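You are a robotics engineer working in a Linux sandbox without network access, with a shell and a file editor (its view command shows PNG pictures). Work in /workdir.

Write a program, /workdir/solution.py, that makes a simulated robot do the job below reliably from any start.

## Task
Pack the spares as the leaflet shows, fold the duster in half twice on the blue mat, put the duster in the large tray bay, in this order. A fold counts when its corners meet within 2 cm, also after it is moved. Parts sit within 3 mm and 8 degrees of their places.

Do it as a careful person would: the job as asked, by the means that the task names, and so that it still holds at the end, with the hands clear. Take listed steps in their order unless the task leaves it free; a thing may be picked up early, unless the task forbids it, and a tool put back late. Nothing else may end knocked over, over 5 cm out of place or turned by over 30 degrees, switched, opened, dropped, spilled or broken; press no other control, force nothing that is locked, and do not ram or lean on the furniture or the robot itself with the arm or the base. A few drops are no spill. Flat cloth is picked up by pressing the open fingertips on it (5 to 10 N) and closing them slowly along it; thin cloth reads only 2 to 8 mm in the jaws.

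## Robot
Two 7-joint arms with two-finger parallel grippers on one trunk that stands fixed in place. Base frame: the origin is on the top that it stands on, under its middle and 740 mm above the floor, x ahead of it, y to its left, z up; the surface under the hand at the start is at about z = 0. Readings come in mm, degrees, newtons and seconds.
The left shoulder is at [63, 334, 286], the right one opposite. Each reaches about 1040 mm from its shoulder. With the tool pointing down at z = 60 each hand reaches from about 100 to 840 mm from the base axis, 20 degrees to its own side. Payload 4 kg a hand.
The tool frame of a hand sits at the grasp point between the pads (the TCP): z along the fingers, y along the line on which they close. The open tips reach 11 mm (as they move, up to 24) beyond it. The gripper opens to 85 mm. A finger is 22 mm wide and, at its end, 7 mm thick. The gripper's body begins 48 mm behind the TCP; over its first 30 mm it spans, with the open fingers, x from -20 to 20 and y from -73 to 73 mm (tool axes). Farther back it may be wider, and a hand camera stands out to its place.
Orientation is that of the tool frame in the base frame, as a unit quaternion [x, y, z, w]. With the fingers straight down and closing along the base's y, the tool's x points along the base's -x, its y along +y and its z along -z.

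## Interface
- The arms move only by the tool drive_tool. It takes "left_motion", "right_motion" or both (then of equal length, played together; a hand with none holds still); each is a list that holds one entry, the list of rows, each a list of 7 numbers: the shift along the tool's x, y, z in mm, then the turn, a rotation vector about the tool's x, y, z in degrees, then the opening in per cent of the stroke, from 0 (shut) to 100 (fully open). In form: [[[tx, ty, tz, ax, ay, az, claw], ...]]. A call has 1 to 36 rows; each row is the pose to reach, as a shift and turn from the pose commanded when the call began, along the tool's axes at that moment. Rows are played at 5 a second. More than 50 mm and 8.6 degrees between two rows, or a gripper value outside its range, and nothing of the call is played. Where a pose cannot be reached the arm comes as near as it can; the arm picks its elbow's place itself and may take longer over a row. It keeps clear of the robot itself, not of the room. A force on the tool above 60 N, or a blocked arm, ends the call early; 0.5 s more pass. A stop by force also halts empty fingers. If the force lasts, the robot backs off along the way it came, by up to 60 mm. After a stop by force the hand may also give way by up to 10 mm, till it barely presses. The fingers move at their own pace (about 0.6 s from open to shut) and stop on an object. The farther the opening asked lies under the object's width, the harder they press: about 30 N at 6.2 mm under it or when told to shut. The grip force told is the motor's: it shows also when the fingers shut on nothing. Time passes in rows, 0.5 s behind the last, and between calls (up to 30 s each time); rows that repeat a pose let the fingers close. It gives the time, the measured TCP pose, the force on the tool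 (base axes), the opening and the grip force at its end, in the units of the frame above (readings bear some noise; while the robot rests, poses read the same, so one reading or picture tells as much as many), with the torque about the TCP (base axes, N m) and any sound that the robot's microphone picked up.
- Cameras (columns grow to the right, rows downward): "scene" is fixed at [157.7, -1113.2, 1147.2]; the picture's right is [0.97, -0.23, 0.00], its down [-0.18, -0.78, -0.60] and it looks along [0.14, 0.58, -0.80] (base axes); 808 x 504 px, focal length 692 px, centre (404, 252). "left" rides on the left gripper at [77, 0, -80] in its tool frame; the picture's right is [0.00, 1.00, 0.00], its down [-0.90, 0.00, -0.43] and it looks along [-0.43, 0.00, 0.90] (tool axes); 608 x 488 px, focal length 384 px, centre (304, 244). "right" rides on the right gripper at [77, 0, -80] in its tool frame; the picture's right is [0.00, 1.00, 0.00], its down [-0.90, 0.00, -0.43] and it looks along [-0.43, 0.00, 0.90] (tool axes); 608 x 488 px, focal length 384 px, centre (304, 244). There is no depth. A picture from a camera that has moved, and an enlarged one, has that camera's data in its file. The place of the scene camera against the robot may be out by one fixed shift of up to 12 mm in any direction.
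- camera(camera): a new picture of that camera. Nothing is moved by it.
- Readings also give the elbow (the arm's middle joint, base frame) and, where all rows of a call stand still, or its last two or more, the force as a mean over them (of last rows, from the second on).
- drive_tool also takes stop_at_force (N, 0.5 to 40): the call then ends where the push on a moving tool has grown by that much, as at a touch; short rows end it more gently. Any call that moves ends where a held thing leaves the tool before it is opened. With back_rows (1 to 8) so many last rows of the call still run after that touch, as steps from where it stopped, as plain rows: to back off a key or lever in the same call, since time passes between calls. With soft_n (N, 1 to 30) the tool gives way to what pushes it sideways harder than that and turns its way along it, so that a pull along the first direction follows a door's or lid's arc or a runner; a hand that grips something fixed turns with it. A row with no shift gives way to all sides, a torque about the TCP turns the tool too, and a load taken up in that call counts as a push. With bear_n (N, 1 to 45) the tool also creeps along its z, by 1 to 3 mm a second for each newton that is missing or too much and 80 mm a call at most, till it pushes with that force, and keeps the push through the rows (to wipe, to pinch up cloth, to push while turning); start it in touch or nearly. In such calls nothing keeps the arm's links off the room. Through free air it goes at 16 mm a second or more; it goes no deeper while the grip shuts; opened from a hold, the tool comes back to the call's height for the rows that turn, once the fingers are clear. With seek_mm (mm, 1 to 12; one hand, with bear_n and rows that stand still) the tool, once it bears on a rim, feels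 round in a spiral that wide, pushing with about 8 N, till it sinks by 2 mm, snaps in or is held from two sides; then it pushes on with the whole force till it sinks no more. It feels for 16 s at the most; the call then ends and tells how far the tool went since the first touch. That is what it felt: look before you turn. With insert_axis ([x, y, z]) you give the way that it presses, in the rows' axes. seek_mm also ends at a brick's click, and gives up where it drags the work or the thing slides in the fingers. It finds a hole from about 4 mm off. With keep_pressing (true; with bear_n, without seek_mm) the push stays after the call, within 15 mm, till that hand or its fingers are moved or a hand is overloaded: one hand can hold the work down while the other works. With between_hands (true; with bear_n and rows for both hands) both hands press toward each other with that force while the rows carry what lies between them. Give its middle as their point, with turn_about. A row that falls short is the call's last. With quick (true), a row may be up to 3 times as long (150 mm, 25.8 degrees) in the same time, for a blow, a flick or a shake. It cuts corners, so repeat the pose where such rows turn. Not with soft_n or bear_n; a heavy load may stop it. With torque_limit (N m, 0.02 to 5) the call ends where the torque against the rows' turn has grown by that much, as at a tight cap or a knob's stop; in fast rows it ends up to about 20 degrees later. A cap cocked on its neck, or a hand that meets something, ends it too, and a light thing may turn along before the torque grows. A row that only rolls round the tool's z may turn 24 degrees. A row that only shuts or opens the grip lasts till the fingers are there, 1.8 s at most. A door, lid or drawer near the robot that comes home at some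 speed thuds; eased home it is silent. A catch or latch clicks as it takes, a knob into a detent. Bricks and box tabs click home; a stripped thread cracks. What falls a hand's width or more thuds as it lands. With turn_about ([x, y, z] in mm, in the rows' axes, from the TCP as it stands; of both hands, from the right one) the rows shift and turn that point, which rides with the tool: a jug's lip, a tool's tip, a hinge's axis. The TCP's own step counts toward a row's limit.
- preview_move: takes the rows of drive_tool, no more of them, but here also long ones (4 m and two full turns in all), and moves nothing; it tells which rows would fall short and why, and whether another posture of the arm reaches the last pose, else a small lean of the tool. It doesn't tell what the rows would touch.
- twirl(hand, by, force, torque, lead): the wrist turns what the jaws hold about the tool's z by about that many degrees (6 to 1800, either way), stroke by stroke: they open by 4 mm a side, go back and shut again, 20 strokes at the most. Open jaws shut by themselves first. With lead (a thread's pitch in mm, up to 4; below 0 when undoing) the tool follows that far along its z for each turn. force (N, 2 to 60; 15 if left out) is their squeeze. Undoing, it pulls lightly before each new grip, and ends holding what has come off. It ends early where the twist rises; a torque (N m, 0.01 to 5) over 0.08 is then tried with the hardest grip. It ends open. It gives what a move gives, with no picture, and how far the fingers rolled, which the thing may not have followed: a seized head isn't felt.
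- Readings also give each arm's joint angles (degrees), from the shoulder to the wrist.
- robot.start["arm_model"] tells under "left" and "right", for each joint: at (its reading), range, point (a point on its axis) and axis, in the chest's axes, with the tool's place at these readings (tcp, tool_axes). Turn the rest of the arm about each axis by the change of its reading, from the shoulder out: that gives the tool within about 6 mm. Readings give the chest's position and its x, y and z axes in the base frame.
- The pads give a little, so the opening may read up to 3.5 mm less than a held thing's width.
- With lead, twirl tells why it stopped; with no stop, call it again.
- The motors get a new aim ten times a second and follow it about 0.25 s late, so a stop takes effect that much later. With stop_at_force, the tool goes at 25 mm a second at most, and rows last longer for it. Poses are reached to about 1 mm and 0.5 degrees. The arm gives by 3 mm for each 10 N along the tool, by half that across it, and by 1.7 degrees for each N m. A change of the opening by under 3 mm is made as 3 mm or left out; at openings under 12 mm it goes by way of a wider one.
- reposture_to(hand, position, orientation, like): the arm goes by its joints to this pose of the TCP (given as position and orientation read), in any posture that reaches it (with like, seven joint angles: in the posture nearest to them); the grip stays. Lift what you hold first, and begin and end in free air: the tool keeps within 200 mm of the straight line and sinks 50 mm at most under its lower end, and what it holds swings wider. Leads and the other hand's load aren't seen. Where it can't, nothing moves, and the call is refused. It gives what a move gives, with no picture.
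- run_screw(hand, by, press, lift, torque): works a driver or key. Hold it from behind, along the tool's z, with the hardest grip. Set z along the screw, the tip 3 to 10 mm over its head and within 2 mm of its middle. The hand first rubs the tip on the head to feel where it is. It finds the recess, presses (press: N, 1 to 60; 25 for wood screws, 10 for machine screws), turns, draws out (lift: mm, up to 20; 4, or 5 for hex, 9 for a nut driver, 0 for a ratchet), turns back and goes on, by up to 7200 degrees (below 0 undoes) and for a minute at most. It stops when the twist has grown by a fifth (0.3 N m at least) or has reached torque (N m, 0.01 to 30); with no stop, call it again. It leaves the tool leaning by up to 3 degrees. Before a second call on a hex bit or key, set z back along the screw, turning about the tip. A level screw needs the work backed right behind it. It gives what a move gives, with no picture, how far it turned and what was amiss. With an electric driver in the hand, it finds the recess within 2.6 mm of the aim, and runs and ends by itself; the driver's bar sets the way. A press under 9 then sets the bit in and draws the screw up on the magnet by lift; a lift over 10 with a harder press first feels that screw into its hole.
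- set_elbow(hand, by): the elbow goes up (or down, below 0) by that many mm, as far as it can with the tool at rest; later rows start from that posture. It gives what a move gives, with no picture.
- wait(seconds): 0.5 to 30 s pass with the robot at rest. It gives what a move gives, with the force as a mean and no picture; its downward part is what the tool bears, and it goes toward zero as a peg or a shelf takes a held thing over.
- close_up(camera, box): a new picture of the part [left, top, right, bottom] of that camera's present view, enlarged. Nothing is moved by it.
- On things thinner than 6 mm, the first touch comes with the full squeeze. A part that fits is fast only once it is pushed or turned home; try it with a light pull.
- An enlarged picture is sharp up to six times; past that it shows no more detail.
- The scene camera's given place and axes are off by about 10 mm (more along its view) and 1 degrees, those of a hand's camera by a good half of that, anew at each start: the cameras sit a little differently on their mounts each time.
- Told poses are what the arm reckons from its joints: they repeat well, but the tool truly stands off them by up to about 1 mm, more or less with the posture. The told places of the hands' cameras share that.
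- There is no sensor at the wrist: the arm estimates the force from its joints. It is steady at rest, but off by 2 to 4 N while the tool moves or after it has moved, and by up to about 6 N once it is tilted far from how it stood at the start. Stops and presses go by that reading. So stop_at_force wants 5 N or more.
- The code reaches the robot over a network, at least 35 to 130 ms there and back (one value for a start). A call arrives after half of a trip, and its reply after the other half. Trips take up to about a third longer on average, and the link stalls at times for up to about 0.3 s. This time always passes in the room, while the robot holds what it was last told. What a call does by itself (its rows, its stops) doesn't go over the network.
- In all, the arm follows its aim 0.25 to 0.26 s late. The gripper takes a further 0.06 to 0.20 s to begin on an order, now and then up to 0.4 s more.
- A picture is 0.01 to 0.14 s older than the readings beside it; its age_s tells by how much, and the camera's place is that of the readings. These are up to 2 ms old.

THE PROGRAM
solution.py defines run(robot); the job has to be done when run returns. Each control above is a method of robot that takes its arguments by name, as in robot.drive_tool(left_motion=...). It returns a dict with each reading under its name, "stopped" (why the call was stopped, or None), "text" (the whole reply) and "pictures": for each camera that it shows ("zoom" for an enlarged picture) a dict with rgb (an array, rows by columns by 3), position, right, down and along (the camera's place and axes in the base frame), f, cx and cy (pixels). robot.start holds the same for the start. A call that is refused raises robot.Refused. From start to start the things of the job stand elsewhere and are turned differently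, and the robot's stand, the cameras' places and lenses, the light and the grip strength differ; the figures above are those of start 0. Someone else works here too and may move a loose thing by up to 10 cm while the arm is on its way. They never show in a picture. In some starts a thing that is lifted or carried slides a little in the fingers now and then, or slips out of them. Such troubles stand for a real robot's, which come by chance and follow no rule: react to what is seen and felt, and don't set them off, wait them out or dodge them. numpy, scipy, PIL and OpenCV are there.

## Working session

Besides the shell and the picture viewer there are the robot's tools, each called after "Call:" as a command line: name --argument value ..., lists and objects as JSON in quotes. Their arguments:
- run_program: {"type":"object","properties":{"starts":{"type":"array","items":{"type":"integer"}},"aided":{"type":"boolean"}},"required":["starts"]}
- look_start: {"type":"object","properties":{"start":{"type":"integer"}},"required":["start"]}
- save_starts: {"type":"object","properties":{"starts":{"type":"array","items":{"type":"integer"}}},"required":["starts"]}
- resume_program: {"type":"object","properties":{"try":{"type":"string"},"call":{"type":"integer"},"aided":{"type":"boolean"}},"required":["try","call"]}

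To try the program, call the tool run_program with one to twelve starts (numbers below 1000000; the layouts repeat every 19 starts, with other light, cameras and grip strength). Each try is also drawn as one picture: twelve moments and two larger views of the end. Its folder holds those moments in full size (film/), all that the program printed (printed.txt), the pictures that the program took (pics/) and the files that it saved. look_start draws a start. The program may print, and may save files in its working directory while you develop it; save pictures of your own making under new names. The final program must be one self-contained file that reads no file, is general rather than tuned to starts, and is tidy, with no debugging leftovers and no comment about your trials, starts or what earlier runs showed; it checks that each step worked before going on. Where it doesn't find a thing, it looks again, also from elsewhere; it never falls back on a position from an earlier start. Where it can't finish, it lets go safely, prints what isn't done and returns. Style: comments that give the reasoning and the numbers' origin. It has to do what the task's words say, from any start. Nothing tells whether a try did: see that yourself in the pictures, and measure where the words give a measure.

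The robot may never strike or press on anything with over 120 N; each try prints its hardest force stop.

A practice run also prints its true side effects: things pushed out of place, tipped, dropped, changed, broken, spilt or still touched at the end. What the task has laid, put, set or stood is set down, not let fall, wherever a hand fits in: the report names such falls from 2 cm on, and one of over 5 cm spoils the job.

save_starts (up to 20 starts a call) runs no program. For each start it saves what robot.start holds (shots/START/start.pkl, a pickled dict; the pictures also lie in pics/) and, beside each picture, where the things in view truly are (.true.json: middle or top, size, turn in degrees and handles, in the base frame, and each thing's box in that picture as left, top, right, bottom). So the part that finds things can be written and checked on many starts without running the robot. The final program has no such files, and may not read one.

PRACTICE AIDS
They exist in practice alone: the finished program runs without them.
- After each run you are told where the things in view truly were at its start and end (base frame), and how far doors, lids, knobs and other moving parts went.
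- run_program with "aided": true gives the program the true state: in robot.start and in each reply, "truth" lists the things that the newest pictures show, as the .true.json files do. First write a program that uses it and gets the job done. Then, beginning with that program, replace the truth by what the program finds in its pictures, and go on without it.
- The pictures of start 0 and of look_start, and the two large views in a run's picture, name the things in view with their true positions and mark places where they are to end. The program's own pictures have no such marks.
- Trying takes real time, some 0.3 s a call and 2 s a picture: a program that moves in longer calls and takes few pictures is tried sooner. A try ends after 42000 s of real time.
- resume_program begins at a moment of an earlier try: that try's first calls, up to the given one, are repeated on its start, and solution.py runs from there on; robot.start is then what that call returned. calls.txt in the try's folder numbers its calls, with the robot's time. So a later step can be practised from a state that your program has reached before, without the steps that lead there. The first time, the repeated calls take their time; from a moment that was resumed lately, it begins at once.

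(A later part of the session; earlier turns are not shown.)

```bash
cd /workdir; cat dev/src/a_head.py dev/src/b_see.py dev/src/c_move.py
```

```text
"""Pack the spares, fold the duster twice on the mat and lay it in the large tray bay.

Lengths are in mm and angles in degrees. Sizes of the things are their catalogue sizes;
where the things stand is always read from the pictures of the two hand cameras.
"""
import cv2
import numpy as np
from scipy import ndimage
from scipy.optimize import least_squares
from scipy.spatial.transform import Rotation

HANDS = ("left", "right")
UP = np.array([0.0, 0.0, 1.0])
STROKE = 85.0                              # full opening of the jaws
CAMERA_AT = np.array([77.0, 0.0, -80.0])   # hand camera in the tool frame
CAMERA_TILT = 25.5                         # its axis against the tool's: asin(0.43)
WRIST = 310.0                              # TCP to the centre of the wrist
SHOULDER = {"left": np.array([63.0, 334, 286]), "right": np.array([63.0, -334, 286])}
FOLDED_ARM = 262.0                         # least shoulder-to-wrist span the elbow allows

# The tray in its own frame: u along the rows of holders, v from the bay to the holders.
TRAY_HALF = (113.0, 165.0)
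TRAY_FLOOR, TRAY_RIM = 4.0, 24.0
BAY_CENTRE = (0.0, -64.0)
DIVIDER = 31.0                             # v of the wall between the bay and the holders
RING_TOP, RING_WALL = 20.0, 3.0
MAT_HALF, MAT_TOP = 190.0, 3.0
DUSTER = 270.0                             # side of the open duster


class Spare:
    """A part. `bands` are its stretches as (colour, width, (from height, to height)), the telling one
    first; `tips` is the height above its foot at which the fingertips hold it; `seat` is its holder
    in the tray frame and `holder` that holder's colour."""

    def __init__(self, name, size, height, bands, tips, seat, holder):
        self.name, self.size, self.height, self.bands = name, size, height, bands
        self.tips, self.seat, self.holder = tips, seat, holder
        self.colour, _, self.band = bands[0]
        self.boxy = size[0] != size[1]
        self.two_headed = bands[0][0] == bands[-1][0]   # both ends look alike from afar
        self.radius = np.hypot(*size) / 2 if self.boxy else size[0] / 2
        self.play = 1.0 if self.boxy else 1.5     # between it and its holder, each side
        self.skin, self.normals, self.paint = self.sample()
        self.colours = np.array([colour for colour, _, _ in bands])[self.paint]

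    def sample(self):
        """Some 300 evenly spread points of the surface, with their normals and their band's number."""
        x, y, z = grid = np.mgrid[-20:20, -20:20, -2:66] + 0.5
        solid = np.zeros(x.shape, int)
        for k, (_, width, (low, high)) in enumerate(self.bands):
            across = (abs(x) < width / 2) & (abs(y) < self.size[1] / 2) if self.boxy else np.hypot(x, y) < width / 2
            solid[across & (low < z) & (z < high)] = k + 1
        slope = -np.array(np.gradient(ndimage.gaussian_filter(np.float32(solid > 0), 1.0)))
        shell = np.flatnonzero((solid > 0) & ~ndimage.binary_erosion(solid > 0))
        chosen = np.random.default_rng(0).permutation(shell)[:300]
        normals = slope.reshape(3, -1).T[chosen]
        normals /= np.linalg.norm(normals, axis=1, keepdims=True) + 1e-9
        return grid.reshape(3, -1).T[chosen] + normals / 2, normals, solid.ravel()[chosen] - 1


def nozzle(colour, u):
    return Spare(colour + " nozzle", (18, 18), 46, ((colour, 18, (13, 31)), ("amber", 18, (0, 13))), 19, (u, 65), colour)


# In the order of the leaflet's steps 2 to 7, each with the holder that the leaflet shows.
SPARES = (
    Spare("oil dropper", (30, 30), 74, (("amber", 30, (1, 47)), ("amber", 23, (47, 52)), ("plain", 16, (52, 64))),
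          26, (-81, 129), "amber"),
    Spare("grease pot", (36, 36), 32, (("blue", 36, (24, 32)), ("plain", 34, (0, 24))), 20, (-27, 129), "blue"),
    Spare("test wire spool", (33, 33), 34, (("black", 33, (32, 34)), ("copper", 30, (2, 32)), ("black", 33, (0, 2))),
          20, (27, 129), "brown"),
    Spare("fuse pack", (36, 22), 32, (("plain", 36, (0, 32)),), 19, (81, 129), "bright"),
    Spare("spare sensor", (22, 22), 46, (("black", 22, (36, 46)), ("plain", 21, (0, 36))), 22, (81, 65), "black"),
    nozzle("green", 27), nozzle("yellow", -27), nozzle("red", -81),
)
RINGED = tuple(s for s in SPARES if s.holder in ("amber", "blue", "green", "yellow", "red"))   # these mark the tray


class Trouble(Exception):
    """A step that could not be finished."""


def heading(angle):
    a = np.radians(angle)
    return np.array([np.cos(a), np.sin(a), 0.0])


def bearing(d):
    return np.degrees(np.arctan2(d[1], d[0]))


def wrap(angle, period=360.0):
    return (angle + period / 2) % period - period / 2


def unit(d):
    return d / max(np.linalg.norm(d), 1e-9)


def at_height(p, z):
    return np.array([p[0], p[1], z], float)


class Frame:
    """A place and a turn on the table; calling it maps (u, v, z) to the base frame."""

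    def __init__(self, centre, yaw):
        self.centre, self.yaw = at_height(centre, 0), float(yaw)
        self.u, self.v = heading(yaw), heading(yaw + 90)

    def __call__(self, u, v, z=0.0):
        u, v, z = (np.asarray(x, float)[..., None] for x in (u, v, z))
        return self.centre + u * self.u + v * self.v + z * UP

    def local(self, p):
        d = np.asarray(p, float)[..., :2] - self.centre[:2]
        return np.stack([d @ self.u[:2], d @ self.v[:2]], -1)


# --------------------------------------------------------------------------- pictures

def soft(margin, width):
    return np.clip(0.5 + margin / width, 0, 1).astype(np.float32)


class View:
    """A hand camera's picture with its corrected pose and white-balanced colour ratios."""

    def __init__(self, picture, mount=np.zeros(6), white=np.ones(3)):
        self.rgb = np.asarray(picture["rgb"], np.float32)
        self.f = picture["f"]
        self.middle = np.array([picture["cx"], picture["cy"]]) - 0.5
        axes = np.array([picture[k] for k in ("right", "down", "along")], float).T
        self.told = np.array(picture["position"], float), Rotation.from_matrix(axes).as_matrix()
        self.set_mount(mount)
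        self.set_white(white)

    def set_mount(self, mount):
        place, axes = self.told
        self.place = place + axes @ mount[:3]
        self.axes = axes @ Rotation.from_rotvec(mount[3:], degrees=True).as_matrix()

    def set_white(self, white):
        # Log ratios don't change with exposure or shade; the 6 counts tame the grain in the dark.
        logs = np.log(cv2.GaussianBlur(self.rgb, (0, 0), 0.7) / np.float32(white) + 6)
        self.rg, self.bg = logs[..., 0] - logs[..., 1], logs[..., 2] - logs[..., 1]
        self.light = logs[..., 1]
        self.maps = {}

    def project(self, points):
        q = (np.asarray(points, float) - self.place) @ self.axes
        return q[..., :2] / np.maximum(q[..., 2:], 1.0) * self.f + self.middle

    def hit(self, pixels, z):
        """Where the rays of these pixels meet the level z."""
        n = (np.asarray(pixels, float) - self.middle) / self.f
        rays = np.concatenate([n, np.ones_like(n[..., :1])], -1) @ self.axes.T
        return self.place + rays * ((z - self.place[2]) / np.minimum(rays[..., 2:], -1e-3))

    def plan(self, image, frame, z, half, step, outside=0.0):
        """`image` redrawn as a map of the level z: index [i, j] is (u, v) = (i, j) * step - half."""
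        g = np.arange(-half, half + step / 2, step)
        px = self.project(frame(g[:, None], g[None, :], z)).astype(np.float32)
        return cv2.remap(image, px[..., 0], px[..., 1], cv2.INTER_LINEAR, borderValue=outside)

    def colour(self, name):
        """How much each pixel has that colour, 0 to 1. The limits lie midway between the colour
        and what surrounds it: wood has rg 0.23 and bg -0.39, the tray 0 and 0, the mat -0.28 and 0.24."""
        if name not in self.maps:
            rg, bg = self.rg, self.bg
            rule = {
                "red": lambda: soft(rg - 0.6, 0.4) * soft(bg + 0.55, 0.15),
                "green": lambda: soft(-0.22 - rg, 0.4) * soft(-0.18 - bg, 0.15),
                "blue": lambda: soft(bg - 0.3, 0.35),
                "yellow": lambda: soft(-0.74 - bg, 0.45) * soft(0.36 - rg, 0.1),
                "amber": lambda: soft(rg - bg - 0.95, 0.4) * soft(0.56 - rg, 0.1) * soft(rg - 0.2, 0.1),
                "copper": lambda: soft(rg - 0.5, 0.2) * soft(-0.5 - bg, 0.3),
                "brown": lambda: soft(rg - 0.17, 0.25) * soft(-0.3 - self.shade(), 0.2),
                "black": lambda: soft(-0.9 - self.shade(), 0.35) * soft(0.3 - abs(rg), 0.15) * soft(0.4 - abs(bg), 0.2),
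                # Steel and white plastic: the tray, which sets the white balance, is 0.12 bluer than they are.
                "plain": lambda: np.maximum(self.colour("bright") * soft(rg - bg - 0.01, 0.04), soft(0.5 - rg + bg, 0.15)
                                            * soft(cv2.GaussianBlur(rg - bg, (0, 0), 1.5) - 0.06, 0.06) * soft(self.shade() + 1, 0.3)),
                "white": lambda: self.pale(0.19) * soft(self.shade() + 0.14, 0.15),
                "bright": lambda: self.pale(0.19) * soft(self.shade() - 0.1, 0.1),
                "wood": lambda: soft(0.11 - abs(rg - 0.24), 0.04) * soft(0.16 - abs(bg + 0.42), 0.06),
                "mat": lambda: soft(bg - rg - 0.1, 0.5),
                "orange": lambda: soft(rg - 0.42, 0.2) * soft(rg - bg - 0.7, 0.2),   # the duster has rg 0.6, bg -1
            }
            self.maps[name] = rule[name]()
        return self.maps[name]

    def pale(self, limit):
        return soft(limit - abs(self.bg), 0.2) * soft(limit - 0.02 - abs(self.rg), 0.1)

    def shade(self):
        """Log lightness against the tray's floor (wood is 0.22 darker), as the exposure changes with the view."""
        if "shade" not in self.maps:
            grey = (abs(self.rg) < 0.03) & (abs(self.bg) < 0.04) & (self.light > np.median(self.light) - 0.3)
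            wood = self.colour("wood") > 0.5
            level = np.percentile(self.light[grey], 70) if grey.mean() > 0.08 else \
                np.median(self.light[wood]) + 0.22 if wood.mean() > 0.02 else np.median(self.light)
            self.maps["shade"] = self.light - level
        return self.maps["shade"]

    def outline(self, centre, size, band, yaw=0.0):
        """Pixel outline of an upright cylinder (equal sizes) or box between two heights."""
        if size[0] == size[1]:
            a = np.linspace(0, 2 * np.pi, 40, endpoint=False)
            u, v = np.cos(a), np.sin(a)
        else:
            u, v = np.array([1, 1, -1, -1]), np.array([1, -1, -1, 1])
        frame = Frame(centre, yaw)
        rims = [frame(u * size[0] / 2, v * size[1] / 2, z) for z in band]
        return cv2.convexHull(self.project(np.concatenate(rims)).astype(np.float32))[:, 0]

    def match(self, likeness, shape, centre, z, reach):
        """Slide a silhouette over a colour map. `shape(paint, centre)` gives its inside and the part
        that may have any colour. Returns the best centre and the contrast to the fringe (1 is perfect)."""
        centre, quality = at_height(centre, z), 0.0
        for _ in range(2):
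            px = self.project(centre)
            scale = self.f / max((centre - self.place) @ self.axes[:, 2], 40.0)
            half, slide = int(44 * scale) + 4, int(reach * scale) + 2
            corner = np.round(px).astype(int) - half
            if not (0 <= px[0] < likeness.shape[1] and 0 <= px[1] < likeness.shape[0]):
                return centre, 0.0

            def paint(polygon):
                fine = np.zeros((8 * half + 4, 8 * half + 4), np.uint8)
                cv2.fillConvexPoly(fine, np.round(((polygon - corner + 0.5) * 4 - 0.5) * 16).astype(np.int32), 1, shift=4)
                return fine

            inside, free = shape(paint, centre)
            fringe = (cv2.distanceTransform(1 - inside, cv2.DIST_L2, 3) < max(10 * scale, 8)) & (inside == 0)
            inside, fringe = (np.float32(m & (free == 0)) for m in (inside > 0, fringe))
            kernel = inside / max(inside.sum(), 1) - fringe / max(fringe.sum(), 1)
            kernel = 16 * cv2.resize(kernel, (2 * half + 1,) * 2, interpolation=cv2.INTER_AREA)
            pad = half + slide + 1
            x, y = corner - slide + pad
            window = np.pad(likeness, pad)[y:y + 2 * (half + slide) + 1, x:x + 2 * (half + slide) + 1]
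            score = cv2.matchTemplate(window, kernel, cv2.TM_CCORR)
            smooth = cv2.GaussianBlur(score, (0, 0), 0.8)
            i, j = np.array(np.unravel_index(smooth[1:-1, 1:-1].argmax(), (2 * slide - 1,) * 2)) + 1
            vertex = [0.5 * (a - c) / min(a - 2 * b + c, -1e-6) for a, b, c in (smooth[i, j - 1:j + 2], smooth[i - 1:i + 2, j])]
            centre = self.hit(px + np.array([j, i]) - slide + np.clip(vertex, -1, 1), z)
            quality, reach = float(score[i, j]), 2.0
        return centre, quality

    def holder(self, spare, tray, reach):
        """Centre and quality of the empty holder of a part."""
        inner = np.array(spare.size) + 2 * spare.play
        # Of the white frame only the top is lighter than the floor.
        band = (RING_TOP, RING_TOP) if spare.boxy else (TRAY_FLOOR, RING_TOP)

        def shape(paint, c):
            low, high = (paint(self.outline(c, inner, [z], tray.yaw)) for z in band)
            return paint(self.outline(c, inner + 2 * RING_WALL, band, tray.yaw)) - (low & high), 0 * low

        # On the grey floor half of a ring's own tint is enough to tell it.
        tint = {"amber": -0.45 - self.bg, "yellow": -0.55 - self.bg, "red": self.rg - 0.5}
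        likeness = soft(tint[spare.holder], 0.5) if spare.holder in tint else self.colour(spare.holder)
        return self.match(likeness, shape, tray(*spare.seat), np.mean(band), reach)

    def part(self, spare, near, reach, seated=False):
        """Foot, turn (None if it shows none) and quality of a part standing at the height of `near`."""
        floor = near[2]
        band = floor + np.array((spare.height,) * 2 if spare.boxy else spare.band)
        likeness = self.colour("white" if spare.boxy else spare.colour)
        # Cap, tip or label cover a part of the colour: (width, heights) of what to leave out.
        cover = {"amber": (18, (47, 62)), "blue": (27, (32,)), "black": (1, (34,)), "plain": (12, (32,))}
        width, heights = cover.get(spare.colour, (9, (31, 38)))

        def fit(centre, yaw, reach):
            def shape(paint, c):
                inside = paint(self.outline(c, spare.size, band, yaw))
                free = paint(self.outline(c, (width, width), np.array(heights) + floor))
                if seated:   # the holder has the part's colour, so leave it out too
                    outer = np.array(spare.size) + 2 * (spare.play + RING_WALL + 1)
                    free |= paint(self.outline(c, outer, (floor, RING_TOP), yaw)) & (1 - inside)
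                return inside, free
            return self.match(likeness, shape, centre, band.mean(), reach)

        if spare.boxy:
            # Its sides are white too, but lie in half shade: keep what is nearly as light as the top.
< truncated lines 286-340 >
...np.array(np.unravel_index(score.argmax(), score.shape)) * step - half))
                best = (score.max(), Frame(rows - 97 * heading(yaw + 90), yaw))
        return best[1] if best[0] > 1.0 else None   # at least two or three rings agree

    def mat(self):
        """The mat's frame, to within a quarter turn, from where blue ends in a square; None if it doesn't show."""
        frame, half, step = Frame(self.hit(self.middle, MAT_TOP), 0), 500, 5.0
        blue = self.plan(self.colour("mat"), frame, MAT_TOP, half, step)
        best = (0.0, None)
        for yaw in range(0, 90, 2):
            beyond = abs(Frame((0, 0), yaw).local(np.dstack(np.mgrid[-62:63, -62:63] * step))).max(axis=2) - MAT_HALF
            on, off = (np.float32(abs(beyond - side) < 12) for side in (-12, 12))
            score = cv2.filter2D(blue, -1, on / on.sum() - off / off.sum(), borderType=cv2.BORDER_CONSTANT)
            if score.max() > best[0]:
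                best = (score.max(), Frame(frame(*(np.array(np.unravel_index(score.argmax(), score.shape)) * step - half)), yaw))
        return best[1] if best[0] > 0.35 else None   # more than one side agrees

    def mat_edge(self, side, reach):
        """Pixels of the mat's edge that the frame `side` points at, wherever wood adjoins it."""
        along, out = np.meshgrid(np.arange(-180, 181, 15), np.arange(-reach, reach + 0.1, 0.5), indexing="ij")
        px = self.project(side(MAT_HALF + out, along, MAT_TOP)).astype(np.float32)
        blue, wood, red = (cv2.remap(image, px[..., 0], px[..., 1], cv2.INTER_LINEAR)
                           for image in (self.colour("mat"), self.colour("wood"), self.rgb[..., 0].copy()))
        clear = (blue[:, :3].mean(axis=1) > 0.8) & (wood[:, -3:].mean(axis=1) > 0.4)
        rise = np.maximum(np.gradient(red, axis=1), 0) ** 3 + 1e-9
        return self.project(side(MAT_HALF + (rise * out).sum(axis=1) / rise.sum(axis=1), along[:, 0], MAT_TOP))[clear]


def fit_mount(views, misses, frame, mount):
    """Bundle adjustment: the camera's error on its mount and a thing's frame that together explain
    where it showed. `misses(frame)` gives what is left unexplained, in pixels."""
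    def residuals(x):
        for view in views:
            view.set_mount(x[:6])
        # Weak priors: a mount is out by about 6 mm (more along the view) and 0.6 degrees; marks are read to 0.3 px.
        return np.concatenate(misses(Frame(x[6:8], x[8])) + [0.3 * x[:6] / (6, 6, 15, 0.6, 0.6, 0.6)])

    x = least_squares(residuals, np.r_[mount, frame.centre[:2], frame.yaw], method="lm").x
    x = least_squares(residuals, x, loss="soft_l1", f_scale=0.4).x
    return x[:6], Frame(x[6:8], x[8]), float(np.median(np.abs(residuals(x)[:-6])))


def fit_pose(spare, views, known, colour, seeds, rounds=9, crowd=1500):
    """Foot, rotation and quality (0 to 1) of a part that may lie any way: a crowd of guesses, each
    with its stretch of that `colour` at one of `seeds`, is bred toward the pose whose surface best covers
    its colours in all views. `known(view)` masks what else may have those colours."""
    rng = np.random.default_rng(0)
    proofs = []
    for view in views:
        proof = np.array([2 * view.colour(band[0]) - 1 for band in spare.bands])
        proofs.append(np.pad(np.where(known(view) & (proof > 0), 0.2 * proof, proof), ((0, 0), (1, 1), (1, 1))))
    pivot = spare.skin[spare.colours == colour, 2].mean() * UP
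    telling = (spare.colours == spare.colour) | (spare.colours == "copper")

    def rate(places, turns):
        matrices = turns.as_matrix().transpose(0, 2, 1)
        points, normals = places[:, None] + (spare.skin - pivot) @ matrices, spare.normals @ matrices
        agreed = matched = shown = 0.0
        for view, proof in zip(views, proofs):
            ray = view.place - places
            facing = np.maximum(normals @ (ray / np.linalg.norm(ray, axis=1, keepdims=True))[..., None], 0)[..., 0]
            px = np.clip(np.round(view.project(points)).astype(int) + 1, 0, np.array(proof.shape[:0:-1]) - 1)
            votes = facing * proof[spare.paint, px[..., 1], px[..., 0]]
            agreed += votes.sum(axis=1) / len(views)
            matched += np.maximum(votes, 0) @ telling
            shown += facing @ telling
        # It can't reach into the table, and of two poses that look alike it is in the lower, resting one.
        sunk = np.maximum(-points[..., 2].min(axis=1), 0)
        upward = abs(matrices[:, :, 2])
        resting = upward.max(axis=1) if spare.boxy else np.maximum(upward[:, 2], np.hypot(upward[:, 0], upward[:, 1]))
        merit = agreed - 2 * sunk - 0.15 * points[..., 2].mean(axis=1) + 5 * resting ** 60
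        return merit, matched / (shown + 1)

    places = seeds[rng.integers(len(seeds), size=crowd)]
    # Two thirds of the guesses begin standing or lying flat, the rest anyhow.
    tilts = np.c_[rng.uniform(0, 360, crowd), 90 * rng.integers(3, size=crowd), 90 * rng.integers(2, size=crowd)]
    tilts[::3, 1:] = rng.uniform(0, 180, tilts[::3, 1:].shape)
    turns = Rotation.from_euler("ZYZ", tilts, degrees=True)
    for k in range(rounds):
        merit, quality = rate(places, turns)
        # Fewer and fewer parents, so that a pose and its reverse both get their chance.
        best = np.argsort(-merit)[:max(4, crowd // 8 >> k)]
        result = places[best[0]] - turns[best[0]].apply(pivot), turns[best[0]], float(quality[best[0]])
        parents = best[np.arange(crowd) % len(best)]
        spread = 0.75 ** k * rng.normal(size=(2, crowd, 3)) * rng.random((2, crowd, 1))
        spread[1, rng.random(crowd) < 0.5, :2] = 0   # half of the children only swivel
        spread[:, :len(best)] = 0
        places = places[parents] + 7 * spread[0]
        turns = Rotation.from_rotvec(35 * spread[1], degrees=True) * turns[parents]
    return result


# --------------------------------------------------------------------------- motion

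def tip_length(gap):
    """How far the fingertips stand beyond the TCP: the linkage draws them back as the jaws open."""
    return float(np.interp(gap, (0, 20, 45, 60, STROKE), (24, 24, 21.5, 18, 11)))


class Pose:
    """A TCP pose. At yaw 0 the jaws close along the base's y, and the camera is always on the side
    yaw + 180. `lean` is a level vector: where the fingers point, and by how many degrees off plumb.
    The wrists can turn from yaw -30 to 300, so yaws are never wrapped."""

    def __init__(self, place, yaw, lean=np.zeros(3), gap=None):
        self.place, self.yaw, self.lean, self.gap = np.array(place, float), yaw, np.array(lean, float), gap

    @property
    def turn(self):
        tip = Rotation.from_rotvec(np.cross(self.lean, UP), degrees=True)
        return tip * Rotation.from_euler("z", self.yaw, degrees=True) * Rotation.from_quat([0, 1, 0, 0])

    def but(self, **changes):
        return Pose(**{**vars(self), **changes})

    def shifted(self, d):
        return self.but(place=self.place + d)

    def toward(self, other, t):
        mix = [a + t * (b - a) for a, b in zip((self.place, self.yaw, self.lean), (other.place, other.yaw, other.lean))]
        return Pose(*mix, other.gap)

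    def eased(self, hand, way=None):
        """Near its own foot the arm can't hold the tool plumb, as the elbow folds only so far. Lean the
        fingers toward `way` (by default toward the foot) until the wrist is far enough out."""
        way = unit(at_height(SHOULDER[hand] - self.place, 0)) if way is None else way
        for extra in np.arange(0, 45, 0.5):
            pose = self.but(lean=self.lean + extra * way)
            if np.linalg.norm(pose.place - pose.turn.apply(WRIST * UP) - SHOULDER[hand]) >= FOLDED_ARM:
                break
        return pose

    @staticmethod
    def of_tips(tips, yaw, lean, gap):
        """The pose that has the middle between the fingertips at `tips`."""
        pose = Pose(tips, yaw, lean, gap)
        return pose.shifted(-pose.turn.apply(tip_length(gap) * UP))

    @staticmethod
    def looking(target, distance, yaw, slant=0.0, gap=0.0):
        """The pose whose camera looks at `target`, `slant` degrees off straight down."""
        pose = Pose(target, yaw, (CAMERA_TILT - slant) * heading(yaw + 180), gap)
        axis = np.array([-np.sin(np.radians(CAMERA_TILT)), 0, np.cos(np.radians(CAMERA_TILT))])
        return pose.shifted(-pose.turn.apply(distance * axis + CAMERA_AT))


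class Arms:
    """Absolute moves on top of drive_tool, whose rows count from the pose last commanded."""

    def __init__(self, robot):
        self.robot, self.now = robot, robot.start
        self.aim, self.unsure = {}, set()
        for hand in HANDS:
            self.aim[hand] = self.measured(hand, 0.0).but(gap=min(self.width(hand), STROKE))

    def measured(self, hand, near=None):
        turn = Rotation.from_quat(self.now[hand + "_orientation"])
        axis = turn.apply(UP)
        lean = unit(at_height(axis, 0)) * np.degrees(np.arccos(np.clip(-axis[2], -1, 1)))
        yaw = bearing((Rotation.from_rotvec(np.cross(UP, lean), degrees=True) * turn).apply([-1, 0, 0]))
        near = self.aim[hand].yaw if near is None else near
        gap = self.aim[hand].gap if hand in self.aim else None
        return Pose(self.now[hand + "_position"], near + wrap(yaw - near), lean, gap)

    def width(self, hand):
        return self.now[hand + "_gripper_width"]

    def force(self, hand):
        return np.array(self.now[hand + "_contact_force"], float)

    def motions(self, rows):
        """{hand: [Pose, ...]} as the robot takes it: along the tool's axes, from the pose last commanded."""
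        motions = {}
        for hand, poses in rows.items():
            back = self.aim[hand].turn.inv()
            motions[hand + "_motion"] = [[
                [*back.apply(p.place - self.aim[hand].place).tolist(),
                 *(back * p.turn).as_rotvec(degrees=True).tolist(),
                 float(np.clip((p.gap or 0) / STROKE * 100, 0, 100))] for p in poses]]
        return motions

    def can(self, rows):
        """Whether the arms could pass through {hand: [Pose, ...]}, by the robot's own reckoning."""
        return "fall short" not in self.robot.preview_move(**self.motions(rows))["text"]

    def play(self, rows, **options):
        """Drive through {hand: [Pose, ...]}. True if every row was played and reached."""
        for first in range(0, len(next(iter(rows.values()))), 36):
            chunk = {hand: poses[first:first + 36] for hand, poses in rows.items()}
            self.now = self.robot.drive_tool(**self.motions(chunk), **options)
            done = not self.now["stopped"]
            for hand, poses in chunk.items():
                self.aim[hand] = poses[-1]
                there = self.measured(hand)
                off = np.linalg.norm(there.place - poses[-1].place)
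                twist = np.degrees((there.turn.inv() * poses[-1].turn).magnitude())
                loaded = np.linalg.norm(self.force(hand)) > 5
                # After a stop or a press the robot's aim is only roughly known, and a loaded arm gives:
                # take the reading for it, and once more when the hand is next in free air.
                if self.now["stopped"] or "bear_n" in options or off > 8 or twist > 3:
                    self.aim[hand] = there
                    self.unsure.add(hand)
                    done = done and ("bear_n" in options or (off < 15 and twist < 5))
                elif not loaded and (hand in self.unsure or off > 2.5 or twist > 1):
                    self.aim[hand] = there
                    self.unsure.discard(hand)
            if not done:
                return False
        return True

    def go(self, step=45.0, ease=None, **ways):
        """Straight lines through the waypoints given as left= and right=, `step` mm a row. Other
        keywords go to drive_tool. A waypoint without a gap keeps the jaws as they are."""
        options = {k: ways.pop(k) for k in list(ways) if k not in HANDS}
        ways = {hand: way if isinstance(way, list) else [way] for hand, way in ways.items()}
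        rows = {hand: [self.aim[hand]] for hand in ways}
        for goals in zip(*ways.values()):
            legs = {}
            for hand, goal in zip(ways, goals):
                start = rows[hand][-1]
                legs[hand] = start, goal.but(gap=start.gap if goal.gap is None else goal.gap).eased(hand, ease)
            # A row may turn by 8.6 degrees; 6.5 leaves room for the easing on the way.
            count = int(np.ceil(max(max(np.linalg.norm(a.place - b.place) / step,
                                        (abs(a.yaw - b.yaw) + np.linalg.norm(a.lean - b.lean)) / 6.5, 0.1)
                                    for a, b in legs.values())))
            while True:
                new = {hand: [a] + [a.toward(b, k / count).eased(hand, ease) for k in range(1, count + 1)]
                       for hand, (a, b) in legs.items()}
                jerk = max((p.turn.inv() * q.turn).magnitude() for r in new.values() for p, q in zip(r, r[1:]))
                if np.degrees(jerk) < 8.3 or count > 100:
                    break
                count += 1 + count // 4
            for hand in ways:
                rows[hand] += new[hand][1:]
        return self.play({hand: r[1:] for hand, r in rows.items()}, **options)

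    def reposture(self, hand, pose, joints):
        """Go there by the joints, into the posture nearest to these angles, if the robot finds a way."""
        try:
            self.now = self.robot.reposture_to(hand=hand, position=pose.place.tolist(),
                                               orientation=pose.turn.as_quat().tolist(), like=joints)
        except self.robot.Refused:
            return
        self.aim[hand] = self.measured(hand, pose.yaw)

    def settle(self, hand, pose):
        """Go there and take out what the joints' friction leaves over, about a millimetre."""
        self.go(30.0, **{hand: pose})
        for _ in range(2):
            there = self.measured(hand)
            if np.linalg.norm((there.place - pose.place)[:2]) < 0.4:
                break
            self.aim[hand] = there
            self.go(**{hand: pose})

    def jaws(self, steps=1, **gaps):
        self.play({hand: [self.aim[hand].but(gap=self.aim[hand].gap + (gap - self.aim[hand].gap) * k / steps)
                          for k in range(1, steps + 1)] for hand, gap in gaps.items()})

    def lift(self, z, *hands, step=30.0):
        """Straight up to that height, for those of the hands that are lower."""
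        ways = {h: self.aim[h].but(place=at_height(self.aim[h].place, z)) for h in hands if self.aim[h].place[2] < z}
        return self.go(step, **ways) if ways else True

    def touch(self, hand, depth, force=5.0):
        """Sink by `depth` at most, until something is felt. True if it was."""
        self.go(3.0, stop_at_force=force, **{hand: self.aim[hand].shifted(-depth * UP)})
        return "force" in (self.now["stopped"] or "")
```

```bash
cd /workdir; cat dev/src/d_bench.py dev/src/f_outline.py dev/src/z_run.py; cat dev/dv.py dev/cl.py
```

```text
# --------------------------------------------------------------------------- the bench

PARKED = {"left": Pose((220, 110, 330), 135), "right": Pose((420, -470, 330), 135)}
ELBOW_UP = {"left": [54, -5, 0, 107, 0, 78, -2], "right": [-21, 10, 0, 91, 0, 79, -21]}   # joints there, with the rolls at 0
HOVER = 165.0   # TCP height from which what lies under the tool shows clear of the fingers and their load


class Bench:
    """The robot with what it has learnt about its cameras and the table."""

    def __init__(self, robot):
        self.robot, self.arms = robot, Arms(robot)
        self.mount = {hand: np.zeros(6) for hand in HANDS}
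        self.white = {hand: np.ones(3) for hand in HANDS}
        self.tray = self.mat = None

    def look(self, hand, pose=None):
        if pose is not None:
            self.arms.go(**{hand: pose})
        picture = self.robot.camera(camera=hand)["pictures"][hand]
        return View(picture, self.mount[hand], self.white[hand])

    def park(self, hand):
        """Up and back toward the arm's own side, in one line: a stretched arm can't go straight up.
        Work near its foot can wind the upper arm round, which would cost it reach; that is undone here."""
        arms, pose = self.arms, PARKED[hand]
        if np.linalg.norm(arms.aim[hand].place - pose.place) > 5:
            arms.go(**{hand: pose})
        if abs(np.subtract(arms.now[hand + "_joint angles"], ELBOW_UP[hand])).max() > 35:
            arms.reposture(hand, pose, ELBOW_UP[hand])

    def find_tray(self):
        """Look over the right arm's part of the table until the tray shows."""
        for x, y in ((400, -430), (480, -300), (420, -600), (300, -560), (560, -460)):
            tray = self.look("right", Pose((x, y, 330), 135)).tray()
            if tray is not None:
                self.tray = tray
                return
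        raise Trouble("the tray was not found")

    def rings(self, view, reach, spares=RINGED):
        """Sightings of those empty holders that lie clear of the picture's edge and the fingers."""
        found = []
        for spare in spares:
            x, y = view.project(self.tray(*spare.seat, RING_TOP / 2))
            if 35 < x < 573 and 35 < y < (255 if abs(x - 304) < 150 else 300):
                centre, quality = view.holder(spare, self.tray, reach)
                if quality > 0.4:
                    found.append((view, spare, view.project(centre)))
        return found

    def learn_tray(self):
        """Find the tray. Its grey floor tells the right camera's colour cast, its rings the true mount."""
        self.find_tray()
        # Near and far, turned and shifted: only so do a mount's shift and its twist come apart.
        views = [self.look("right", Pose(self.tray(u, v, z), self.tray.yaw + yaw)) for u, v, z, yaw in
                 ((-30, 30, 300, 180), (-20, 90, 170, 180), (-30, 70, 160, 265), (40, 110, 290, 265), (-30, 110, 170, 90))]
        floor = np.concatenate([view.plan(view.rgb, Frame(self.tray(u, -10), 0), TRAY_FLOOR, 16, 2).reshape(-1, 3)
                                for view in views for u in (-55, 55)])
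        grey = np.median(floor[floor.min(axis=1) > 75], axis=0)   # not the fingers, nor outside the picture
        self.white["right"] = grey / grey[1]
        for view in views:
            view.set_white(self.white["right"])
        for reach in (20, 5):
            seen = [s for view in views for s in self.rings(view, reach)]
            if len(seen) < 10:
                return False
            self.mount["right"], self.tray, miss = fit_mount(
                views, lambda tray: [view.project(tray(*spare.seat, (TRAY_FLOOR + RING_TOP) / 2)) - px for view, spare, px in seen],
                self.tray, self.mount["right"])
        log("calibrated right", self.mount["right"], len(seen), miss, self.tray.centre, self.tray.yaw)
        return miss < 0.6

    def learn_mat(self):
        """Find the mat, with its u toward the tray. Its blue and its edges calibrate the left camera."""
        for x, y in ((130, -110), (300, -100), (200, 50), (250, -220)):
            view = self.look("left", Pose.looking((x, y, 0), 480, 135))
            if (mat := view.mat()) is not None:
                break
        else:
            return False
        toward = bearing(self.tray.centre - mat.centre)
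        self.mat = mat = Frame(mat.centre, toward + wrap(mat.yaw - toward, 90))
        blue = np.median(view.rgb[view.colour("mat") > 0.9], axis=0)
        self.white["left"] = blue / blue[1] / np.exp((-0.31, 0, 0.26))   # the mat's own colour under white light
        views = [self.look("left", Pose.looking(mat(u, v), distance, mat.yaw + yaw, slant)) for u, v, distance, yaw, slant in
                 ((-40, 40, 480, 180, 0), (-110, 150, 240, 180, 25), (-70, 90, 330, 100, 20), (90, 110, 250, 180, 5), (20, 90, 400, 260, 10))]
        for reach in (25, 6):
            seen = [(view, k, view.mat_edge(Frame(self.mat.centre, self.mat.yaw + k), reach)) for view in views for k in (0, 90, 180, 270)]
            if sum(len(px) for _, _, px in seen) < 60:
                return False
            self.mount["left"], self.mat, miss = fit_mount(
                views, lambda mat: [(Frame(mat.centre, mat.yaw + k).local(view.hit(px, MAT_TOP))[:, 0] - MAT_HALF)
                                    * view.f / view.place[2] for view, k, px in seen], self.mat, self.mount["left"])
        log("calibrated left", self.mount["left"], sum(len(px) for _, _, px in seen), miss, self.mat.centre, self.mat.yaw, show=True)
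        return miss < 0.6

    def get_bearings(self):
        self.arms.jaws(left=0, right=0)   # shut fingers hide least of the picture
        self.park("left")
        if not any(self.learn_tray() for _ in range(3)):
            raise Trouble("the right camera could not be calibrated on the tray's rings")
        self.park("right")
        if not any(self.learn_mat() for _ in range(3)):
            raise Trouble("the blue mat was not found")
        self.park("left")


# --------------------------------------------------------------------------- the duster's shape

class Corner:
    """A tip of the silhouette: where it is, the ways its two edges run, the angle between them, and
    how like a square corner of one flat layer it is (0 to 1). A place on a hem may stand in for the
    corner that lies `short` mm farther on."""

    def __init__(self, place, edges, angle, clean, short=0.0):
        self.place, self.edges, self.angle, self.clean, self.short = place, edges, angle, clean, short


class Outline:
    """The duster's silhouette on the level z: `points` in the base frame, anticlockwise, a millimetre apart."""
    HALF = 400

    def __init__(self, view, z):
        self.view, self.frame = view, Frame(view.place, 0)
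        cover = np.uint8(self.plan(view.colour("orange"), z) > 0.5)
        blobs = cv2.findContours(cv2.morphologyEx(cover, cv2.MORPH_OPEN, np.ones((3, 3), np.uint8)),
                                 cv2.RETR_EXTERNAL, cv2.CHAIN_APPROX_NONE)[0]
        blob = max(blobs, key=cv2.contourArea, default=None)
        self.area = 0.0 if blob is None else cv2.contourArea(blob)
        if self.area < 3500:   # the oil dropper has its colour too, but even a tight wad is larger
            self.area = 0.0
            return
        self.mask = cv2.drawContours(np.zeros_like(cover), [blob], 0, 1, -1) > 0
        ring = blob[:, 0, ::-1] - float(self.HALF)
        ring = ring if cv2.contourArea(np.float32(ring), oriented=True) > 0 else ring[::-1]
        ring = ndimage.gaussian_filter1d(ring, 1.2, axis=0, mode="wrap")
        run = np.r_[0, np.cumsum(np.linalg.norm(np.diff(ring, axis=0), axis=1))]
        self.points = self.frame(*(np.interp(np.arange(run[-1]), run, x) for x in ring.T), z)
        self.middle = self.frame(*(np.argwhere(self.mask).mean(axis=0) - self.HALF), z)
        x, y = view.project(self.points).T
        # Shut fingers reach up to row 310 in the middle of the picture, their knuckles to row 420.
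        self.whole = bool(np.all((abs(x - 304) < 298) & (y > 5) & (y < np.clip(250 + abs(x - 304), 304, 410))))
        # Where the cloth slopes, its nap shines pale; the edge of a layer casts a shadow.
        depth, light = (cv2.GaussianBlur(self.plan(image, z), (0, 0), 1.5) for image in (view.rg - view.bg, view.light))
        self.flat = self.mask & (depth > np.percentile(depth[self.mask], 85) - 0.22) & (np.hypot(*np.gradient(light)) < 0.02)

    def plan(self, image, z):
        return self.view.plan(image, self.frame, z, self.HALF, 1.0)

    def likeness(self, place, inward, angle, radius):
        """How well the cloth round `place` agrees with a flat wedge of that angle: overlap over union."""
        u, v = np.mgrid[-radius:radius + 1, -radius:radius + 1]
        near = np.hypot(u, v) < radius
        wedge = near & (abs(wrap(bearing((u, v)) - inward)) < angle / 2)
        a, b = np.round(self.frame.local(place)).astype(int) + self.HALF
        mask, flat = (np.pad(m, radius)[a:a + len(u), b:b + len(u)] for m in (self.mask, self.flat))
        return (flat & wedge).sum() / (mask & near | wedge).sum()

    def corners(self):
        ahead, back = (np.roll(self.points, k, axis=0) - self.points for k in (-26, 26))
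        angles = (bearing(back.T) - bearing(ahead.T)) % 360
        found = []
        for i in np.flatnonzero((angles == ndimage.minimum_filter1d(angles, 41, mode="wrap")) & (angles < 135)):
            ring = np.roll(self.points, -i, axis=0)
            found.append(Corner(ring[0], [unit(ring[40 * k] - ring[6 * k]) for k in (1, -1)], angles[i],
                                self.likeness(ring[0], bearing(ahead[i]) + angles[i] / 2, 90, 50)))
        return found

    def pairs(self):
        """Places that two hands might take: any two tips, or a clean corner and a place far along its hem.
        The corner at that hem's end is often doubled over, and only falls open if it is left free."""
        corners = self.corners()
        pairs = [(a, b) for a in corners for b in corners if a is not b]
        for corner in (c for c in corners if c.clean > 0.6):
            ring = np.roll(self.points, -np.linalg.norm(self.points - corner.place, axis=1).argmin(), axis=0)
            for k in (1, -1):
                end, held = ring[240 * k % len(ring)], ring[220 * k % len(ring)]
                if np.linalg.norm(end - corner.place) > 232 and self.straight(corner.place, end):
                    back = unit(ring[190 * k] - end)
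                    stand_in = Corner(end, [back], 180, self.likeness(held, bearing(back) - 90 * k, 180, 32), DUSTER - 240)
                    pairs += [(corner, stand_in), (stand_in, corner)]
        return pairs

    def straight(self, a, b):
        """Whether the silhouette runs straight from a to b."""
        along = a + np.linspace(0.1, 0.9, 17)[:, None] * (b - a)
        return np.linalg.norm(along[:, None] - self.points, axis=2).min(axis=1).max() < 12

    def edge(self, near, inward):
        """The place by `near` where a finger that comes along `inward` meets the silhouette."""
        way = Frame(near, bearing(inward))
        x, y = way.local(self.points).T
        met = x[(abs(y) < 11) & (abs(x) < 45)]
        return way(np.median(met) if len(met) else 0.0, 0, near[2])

    def quad(self, yaw):
        """Corners of the four straight lines that fit it best, anticlockwise from the one nearest to yaw + 45."""
        centre, _, turn = cv2.minAreaRect(np.float32(self.points[:, :2]))
        lines = []
        for k in range(4):
            side = Frame(centre, yaw + wrap(turn - yaw, 90) + 90 * k)
            x, y = side.local(self.points).T
            on = self.points[(x > 0.5 * x.max()) & (abs(y) < 0.75 * abs(y).max()), :2]
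            dx, dy, x0, y0 = cv2.fitLine(np.float32(on), cv2.DIST_L1, 0, 0.01, 0.001).ravel()
            lines.append((dy, -dx, dx * y0 - dy * x0))
        meets = np.cross(lines, np.roll(lines, -1, axis=0))
        return np.c_[meets[:, :2] / meets[:, 2:], np.full(4, self.points[0, 2])]

    def misfit(self, quad):
        """How far each corner of the quad is from the silhouette, and the silhouette at worst from its sides."""
        sides = np.float32(quad[:, :2])
        return (np.linalg.norm(quad[:, None] - self.points, axis=2).min(axis=1),
                max(abs(cv2.pointPolygonTest(sides, (float(x), float(y)), True)) for x, y, _ in self.points[::3]))


def layers_at(view, frame):
    """Of a stack that fills the quarter u, v < 0 of `frame`: the corner of its top layer, and the corner
    that shows farthest from it, each as (u, v). The edge of a layer shows on the next one as a thin dark line."""
    half, step = 70, 0.5
    cover = np.uint8(view.plan(view.colour("orange"), frame, frame.centre[2] + 7, half, step) > 0.5)
    inner = np.float32(cv2.erode(cover, np.ones((7, 7), np.uint8)))
    light = view.plan(view.light + view.rg / 2, frame, frame.centre[2] + 7, half, step) * inner
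    wide, fine = (cv2.GaussianBlur(light, (0, 0), s) / (cv2.GaussianBlur(inner, (0, 0), s) + 1e-6) for s in (5, 1))
    # Averaged along either hem, the line has no gaps where the layers touch, and the grain is down to 0.005.
    lines = np.max([ndimage.gaussian_filter((wide - fine) * inner, blur) for blur in ((9, 0), (0, 9))], axis=0)
    marks, _ = ndimage.label(lines > 0.019, np.ones((3, 3)))
    spans = np.array([0] + [np.hypot(a.stop - a.start, b.stop - b.start) * step for a, b in ndimage.find_objects(marks)])
    free = (cover > 0) & (spans[marks] < 18)
    # Rays from well inside end where the top layer does.
    ways, reach = np.array([heading(a)[:2] for a in np.arange(0, 91)]), np.arange(0, 100, step)
    cells = (-48 + ways[:, None] * reach[:, None] + half) / step
    ends = ndimage.median_filter(reach[ndimage.map_coordinates(free, cells.T, order=0).argmin(axis=0)], 5)
    rim = -48 + ways * ends[:, None]
    cloth = np.argwhere(cover) * step - half
    top, tips = rim[rim.sum(axis=1).argmax()], cloth[(cloth @ [[1, 1, 0.4], [0.4, 1, 1]]).argmax(axis=0)]
    return top, tips[np.linalg.norm(tips - top, axis=1).argmax()]


def lengths(quad):
    """Of a quad's sides: far, left, near, right."""
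    return np.linalg.norm(quad - np.roll(quad, -1, axis=0), axis=1)


def log(*words, show=False, snap=0):
    pass


def run(robot):
    bench = Bench(robot)
    bench.get_bearings()
    Packer(bench).pack_all()
import sys,os,pickle,re; sys.path.insert(0,'/workdir/dev')
import numpy as np, importlib, main
importlib.reload(main)
np.set_printoptions(precision=1,suppress=True,linewidth=170)
def fmt(w):
    if isinstance(w,(float,np.floating)): return f'{w:.2f}'.rstrip('0').rstrip('.')
    return str(w)
LOG=[]; BENCH=[]
SNAP=[None]
def log(*w,show=False,snap=0):
    if snap and SNAP[0]: w=(*w,SNAP[0](w[0],snap))
    s=' '.join(map(fmt,w)); LOG.append(s)
    with open('log.txt','a') as f: f.write(f'[{CALLS[0]}] '+s+'\n')
    if (show and not QUIET) or VERBOSE: print(s)
    if BENCH and BENCH[0].tray is not None:
        b=BENCH[0]; pickle.dump(dict(mount=b.mount,white=b.white,tray=(b.tray.centre,b.tray.yaw),mat=b.mat and (b.mat.centre,b.mat.yaw)),open('bench.pkl','wb'))
VERBOSE=False; QUIET=False; CALLS=[0]
main.log=log
_init=main.Bench.__init__
class Counted:
    def __init__(s,r): s._r=r
    def __getattr__(s,k):
        a=getattr(s._r,k)
        if not callable(a) or k=='Refused': return a
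        def f(*x,**y):
            CALLS[0]+=1; r=a(*x,**y)
            if 'left_joint angles' in r:
                with open('joints.txt','a') as fj: fj.write(f"{CALLS[0]} "+' | '.join(' '.join(f'{x:.0f}' for x in (*r[h+'_position'],))+' : '+' '.join(f'{x:.0f}' for x in r[h+'_joint angles']) for h in main.HANDS)+'\n')
            if k=='drive_tool':
                st=r['stopped']; note=[]
                if st and 'as was asked' not in st: note.append(st[:150])
                for h in main.HANDS:
                    F=np.array(r[h+'_contact_force'])
                    if np.linalg.norm(F)>12: note.append(f'{h} F {F}')
                    if r[h+'_elbow'][2]<260: note.append(f"{h} elbow {r[h+'_elbow']}")
                note+=[f'{q}: {str(r[q])[:100]}' for q in r if not q.startswith(('stops so far','left_','right_','chest','time_s','text','truth','pictures','stopped','left joints allow','right joints allow'))]
                if note: log('  !!',*note)
            return r
        return f
def init(s,robot): _init(s,Counted(robot)); BENCH[:]=[s]
main.Bench.__init__=init
def start_no(): return int(re.search(r'start(\d+)',os.getcwd()).group(1))
def restore(robot,run,call=0):
    """Bench with the calibration of an earlier try, for resume_program"""
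    b=main.Bench(robot); d=pickle.load(open(f'/workdir/runs/{run}/bench.pkl','rb')); CALLS[0]=call
    b.mount,b.white,b.tray=d['mount'],d['white'],main.Frame(*d['tray']); b.mat=d['mat'] and main.Frame(*d['mat'])
    return b
_play=main.Arms.play
def play(s,rows,**o):
    ok=_play(s,rows,**o)
    if not ok and not s.now['stopped']: log('  !! short',*[(h[0],(s.measured(h).place-r[-1].place).round().tolist()) for h,r in rows.items()])
    return ok
main.Arms.play=play
"""dev: tiles of every duster outline with truth, choices"""
import sys; sys.path.insert(0,'/workdir/dev')
import dv, pickle, numpy as np, cv2; from dv import main
from main import *
from PIL import Image
TILES=[]; DATA=[]; TRUTH=[None]; MAT=[None]
def px(p):
    u,v=MAT[0].local(p).T; return np.stack([(290-v)*.5,(250-u)*.5],-1).round().astype(int)
def tile(view):
    m=MAT[0]; u,v=np.meshgrid(250-np.arange(230)*2.,290-np.arange(210)*2.,indexing='ij')
    if m.local(view.place)[0]>260: u=u+220; v=v-120
    q=view.project(m(u,v,5)).astype(np.float32)
    return np.ascontiguousarray(np.clip(cv2.remap(view.rgb,q[...,0],q[...,1],cv2.INTER_LINEAR),0,255).astype(np.uint8))
def save():
    if TILES: Image.fromarray(np.hstack(TILES)).save('tiles.png')
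    pickle.dump(DATA,open('looks.pkl','wb'))
_look=Bench.look
def look(s,hand,pose=None):
    if pose is not None: s.arms.go(**{hand:pose})
    r=s.robot.camera(camera=hand); TRUTH[0]=next((t for t in r.get('truth',[]) if t['name']=='duster'),None)
    return View(r['pictures'][hand],s.mount[hand],s.white[hand])
Bench.look=look
def spread_of(C): return max(np.linalg.norm(a-b) for a in C for b in C)
_view_of=Folder.view_of
_view_tail=Folder.view_tail
def view_of(s,hand=None,place=None,height=None):
    o=_view_of(s,hand,place,height) if hand else _view_tail(s); MAT[0]=s.mat; t=tile(o.view); T=TRUTH[0]; C=None
    if T and 'own_corners' in T:
        C=np.array(T['own_corners']); main.log(' truth',' '.join(','.join(str(int(round(x))) for x in c) for c in np.c_[s.mat.local(C),C[:,2]]),f'|{spread_of(C):.0f}',T['lies_open'])
        for p in px(C+(s.mat.u*-220+s.mat.v*120)*(s.mat.local(o.view.place)[0]>260)): cv2.circle(t,tuple(map(int,p)),2,(0,255,0),-1)
    cv2.putText(t,f"{dv.start_no()}:{dv.CALLS[0]} {o.area/729:.0f}%",(2,11),0,.4,(255,255,255),1,cv2.LINE_AA)
    TILES.append(t); DATA.append((dv.CALLS[0],C,T and T.get('lies_open'),list(s.sure),list(s.used))); save()
    return o
Folder.view_of=view_of; Folder.view_tail=view_of
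_pinch=Folder.pinch
def pinch(s,grips,*a,**k):
    if TILES:
        for h,g in grips.items():
            c=g.place+g.turn.apply(22*UP); d=heading(g.yaw+90)*g.gap/2
            cv2.line(TILES[-1],*[tuple(map(int,px(c+k*d))) for k in(1,-1)],(0,255,255) if h=='left' else (255,0,255),1)
        save()
    return _pinch(s,grips,*a,**k)
Folder.pinch=pinch
```

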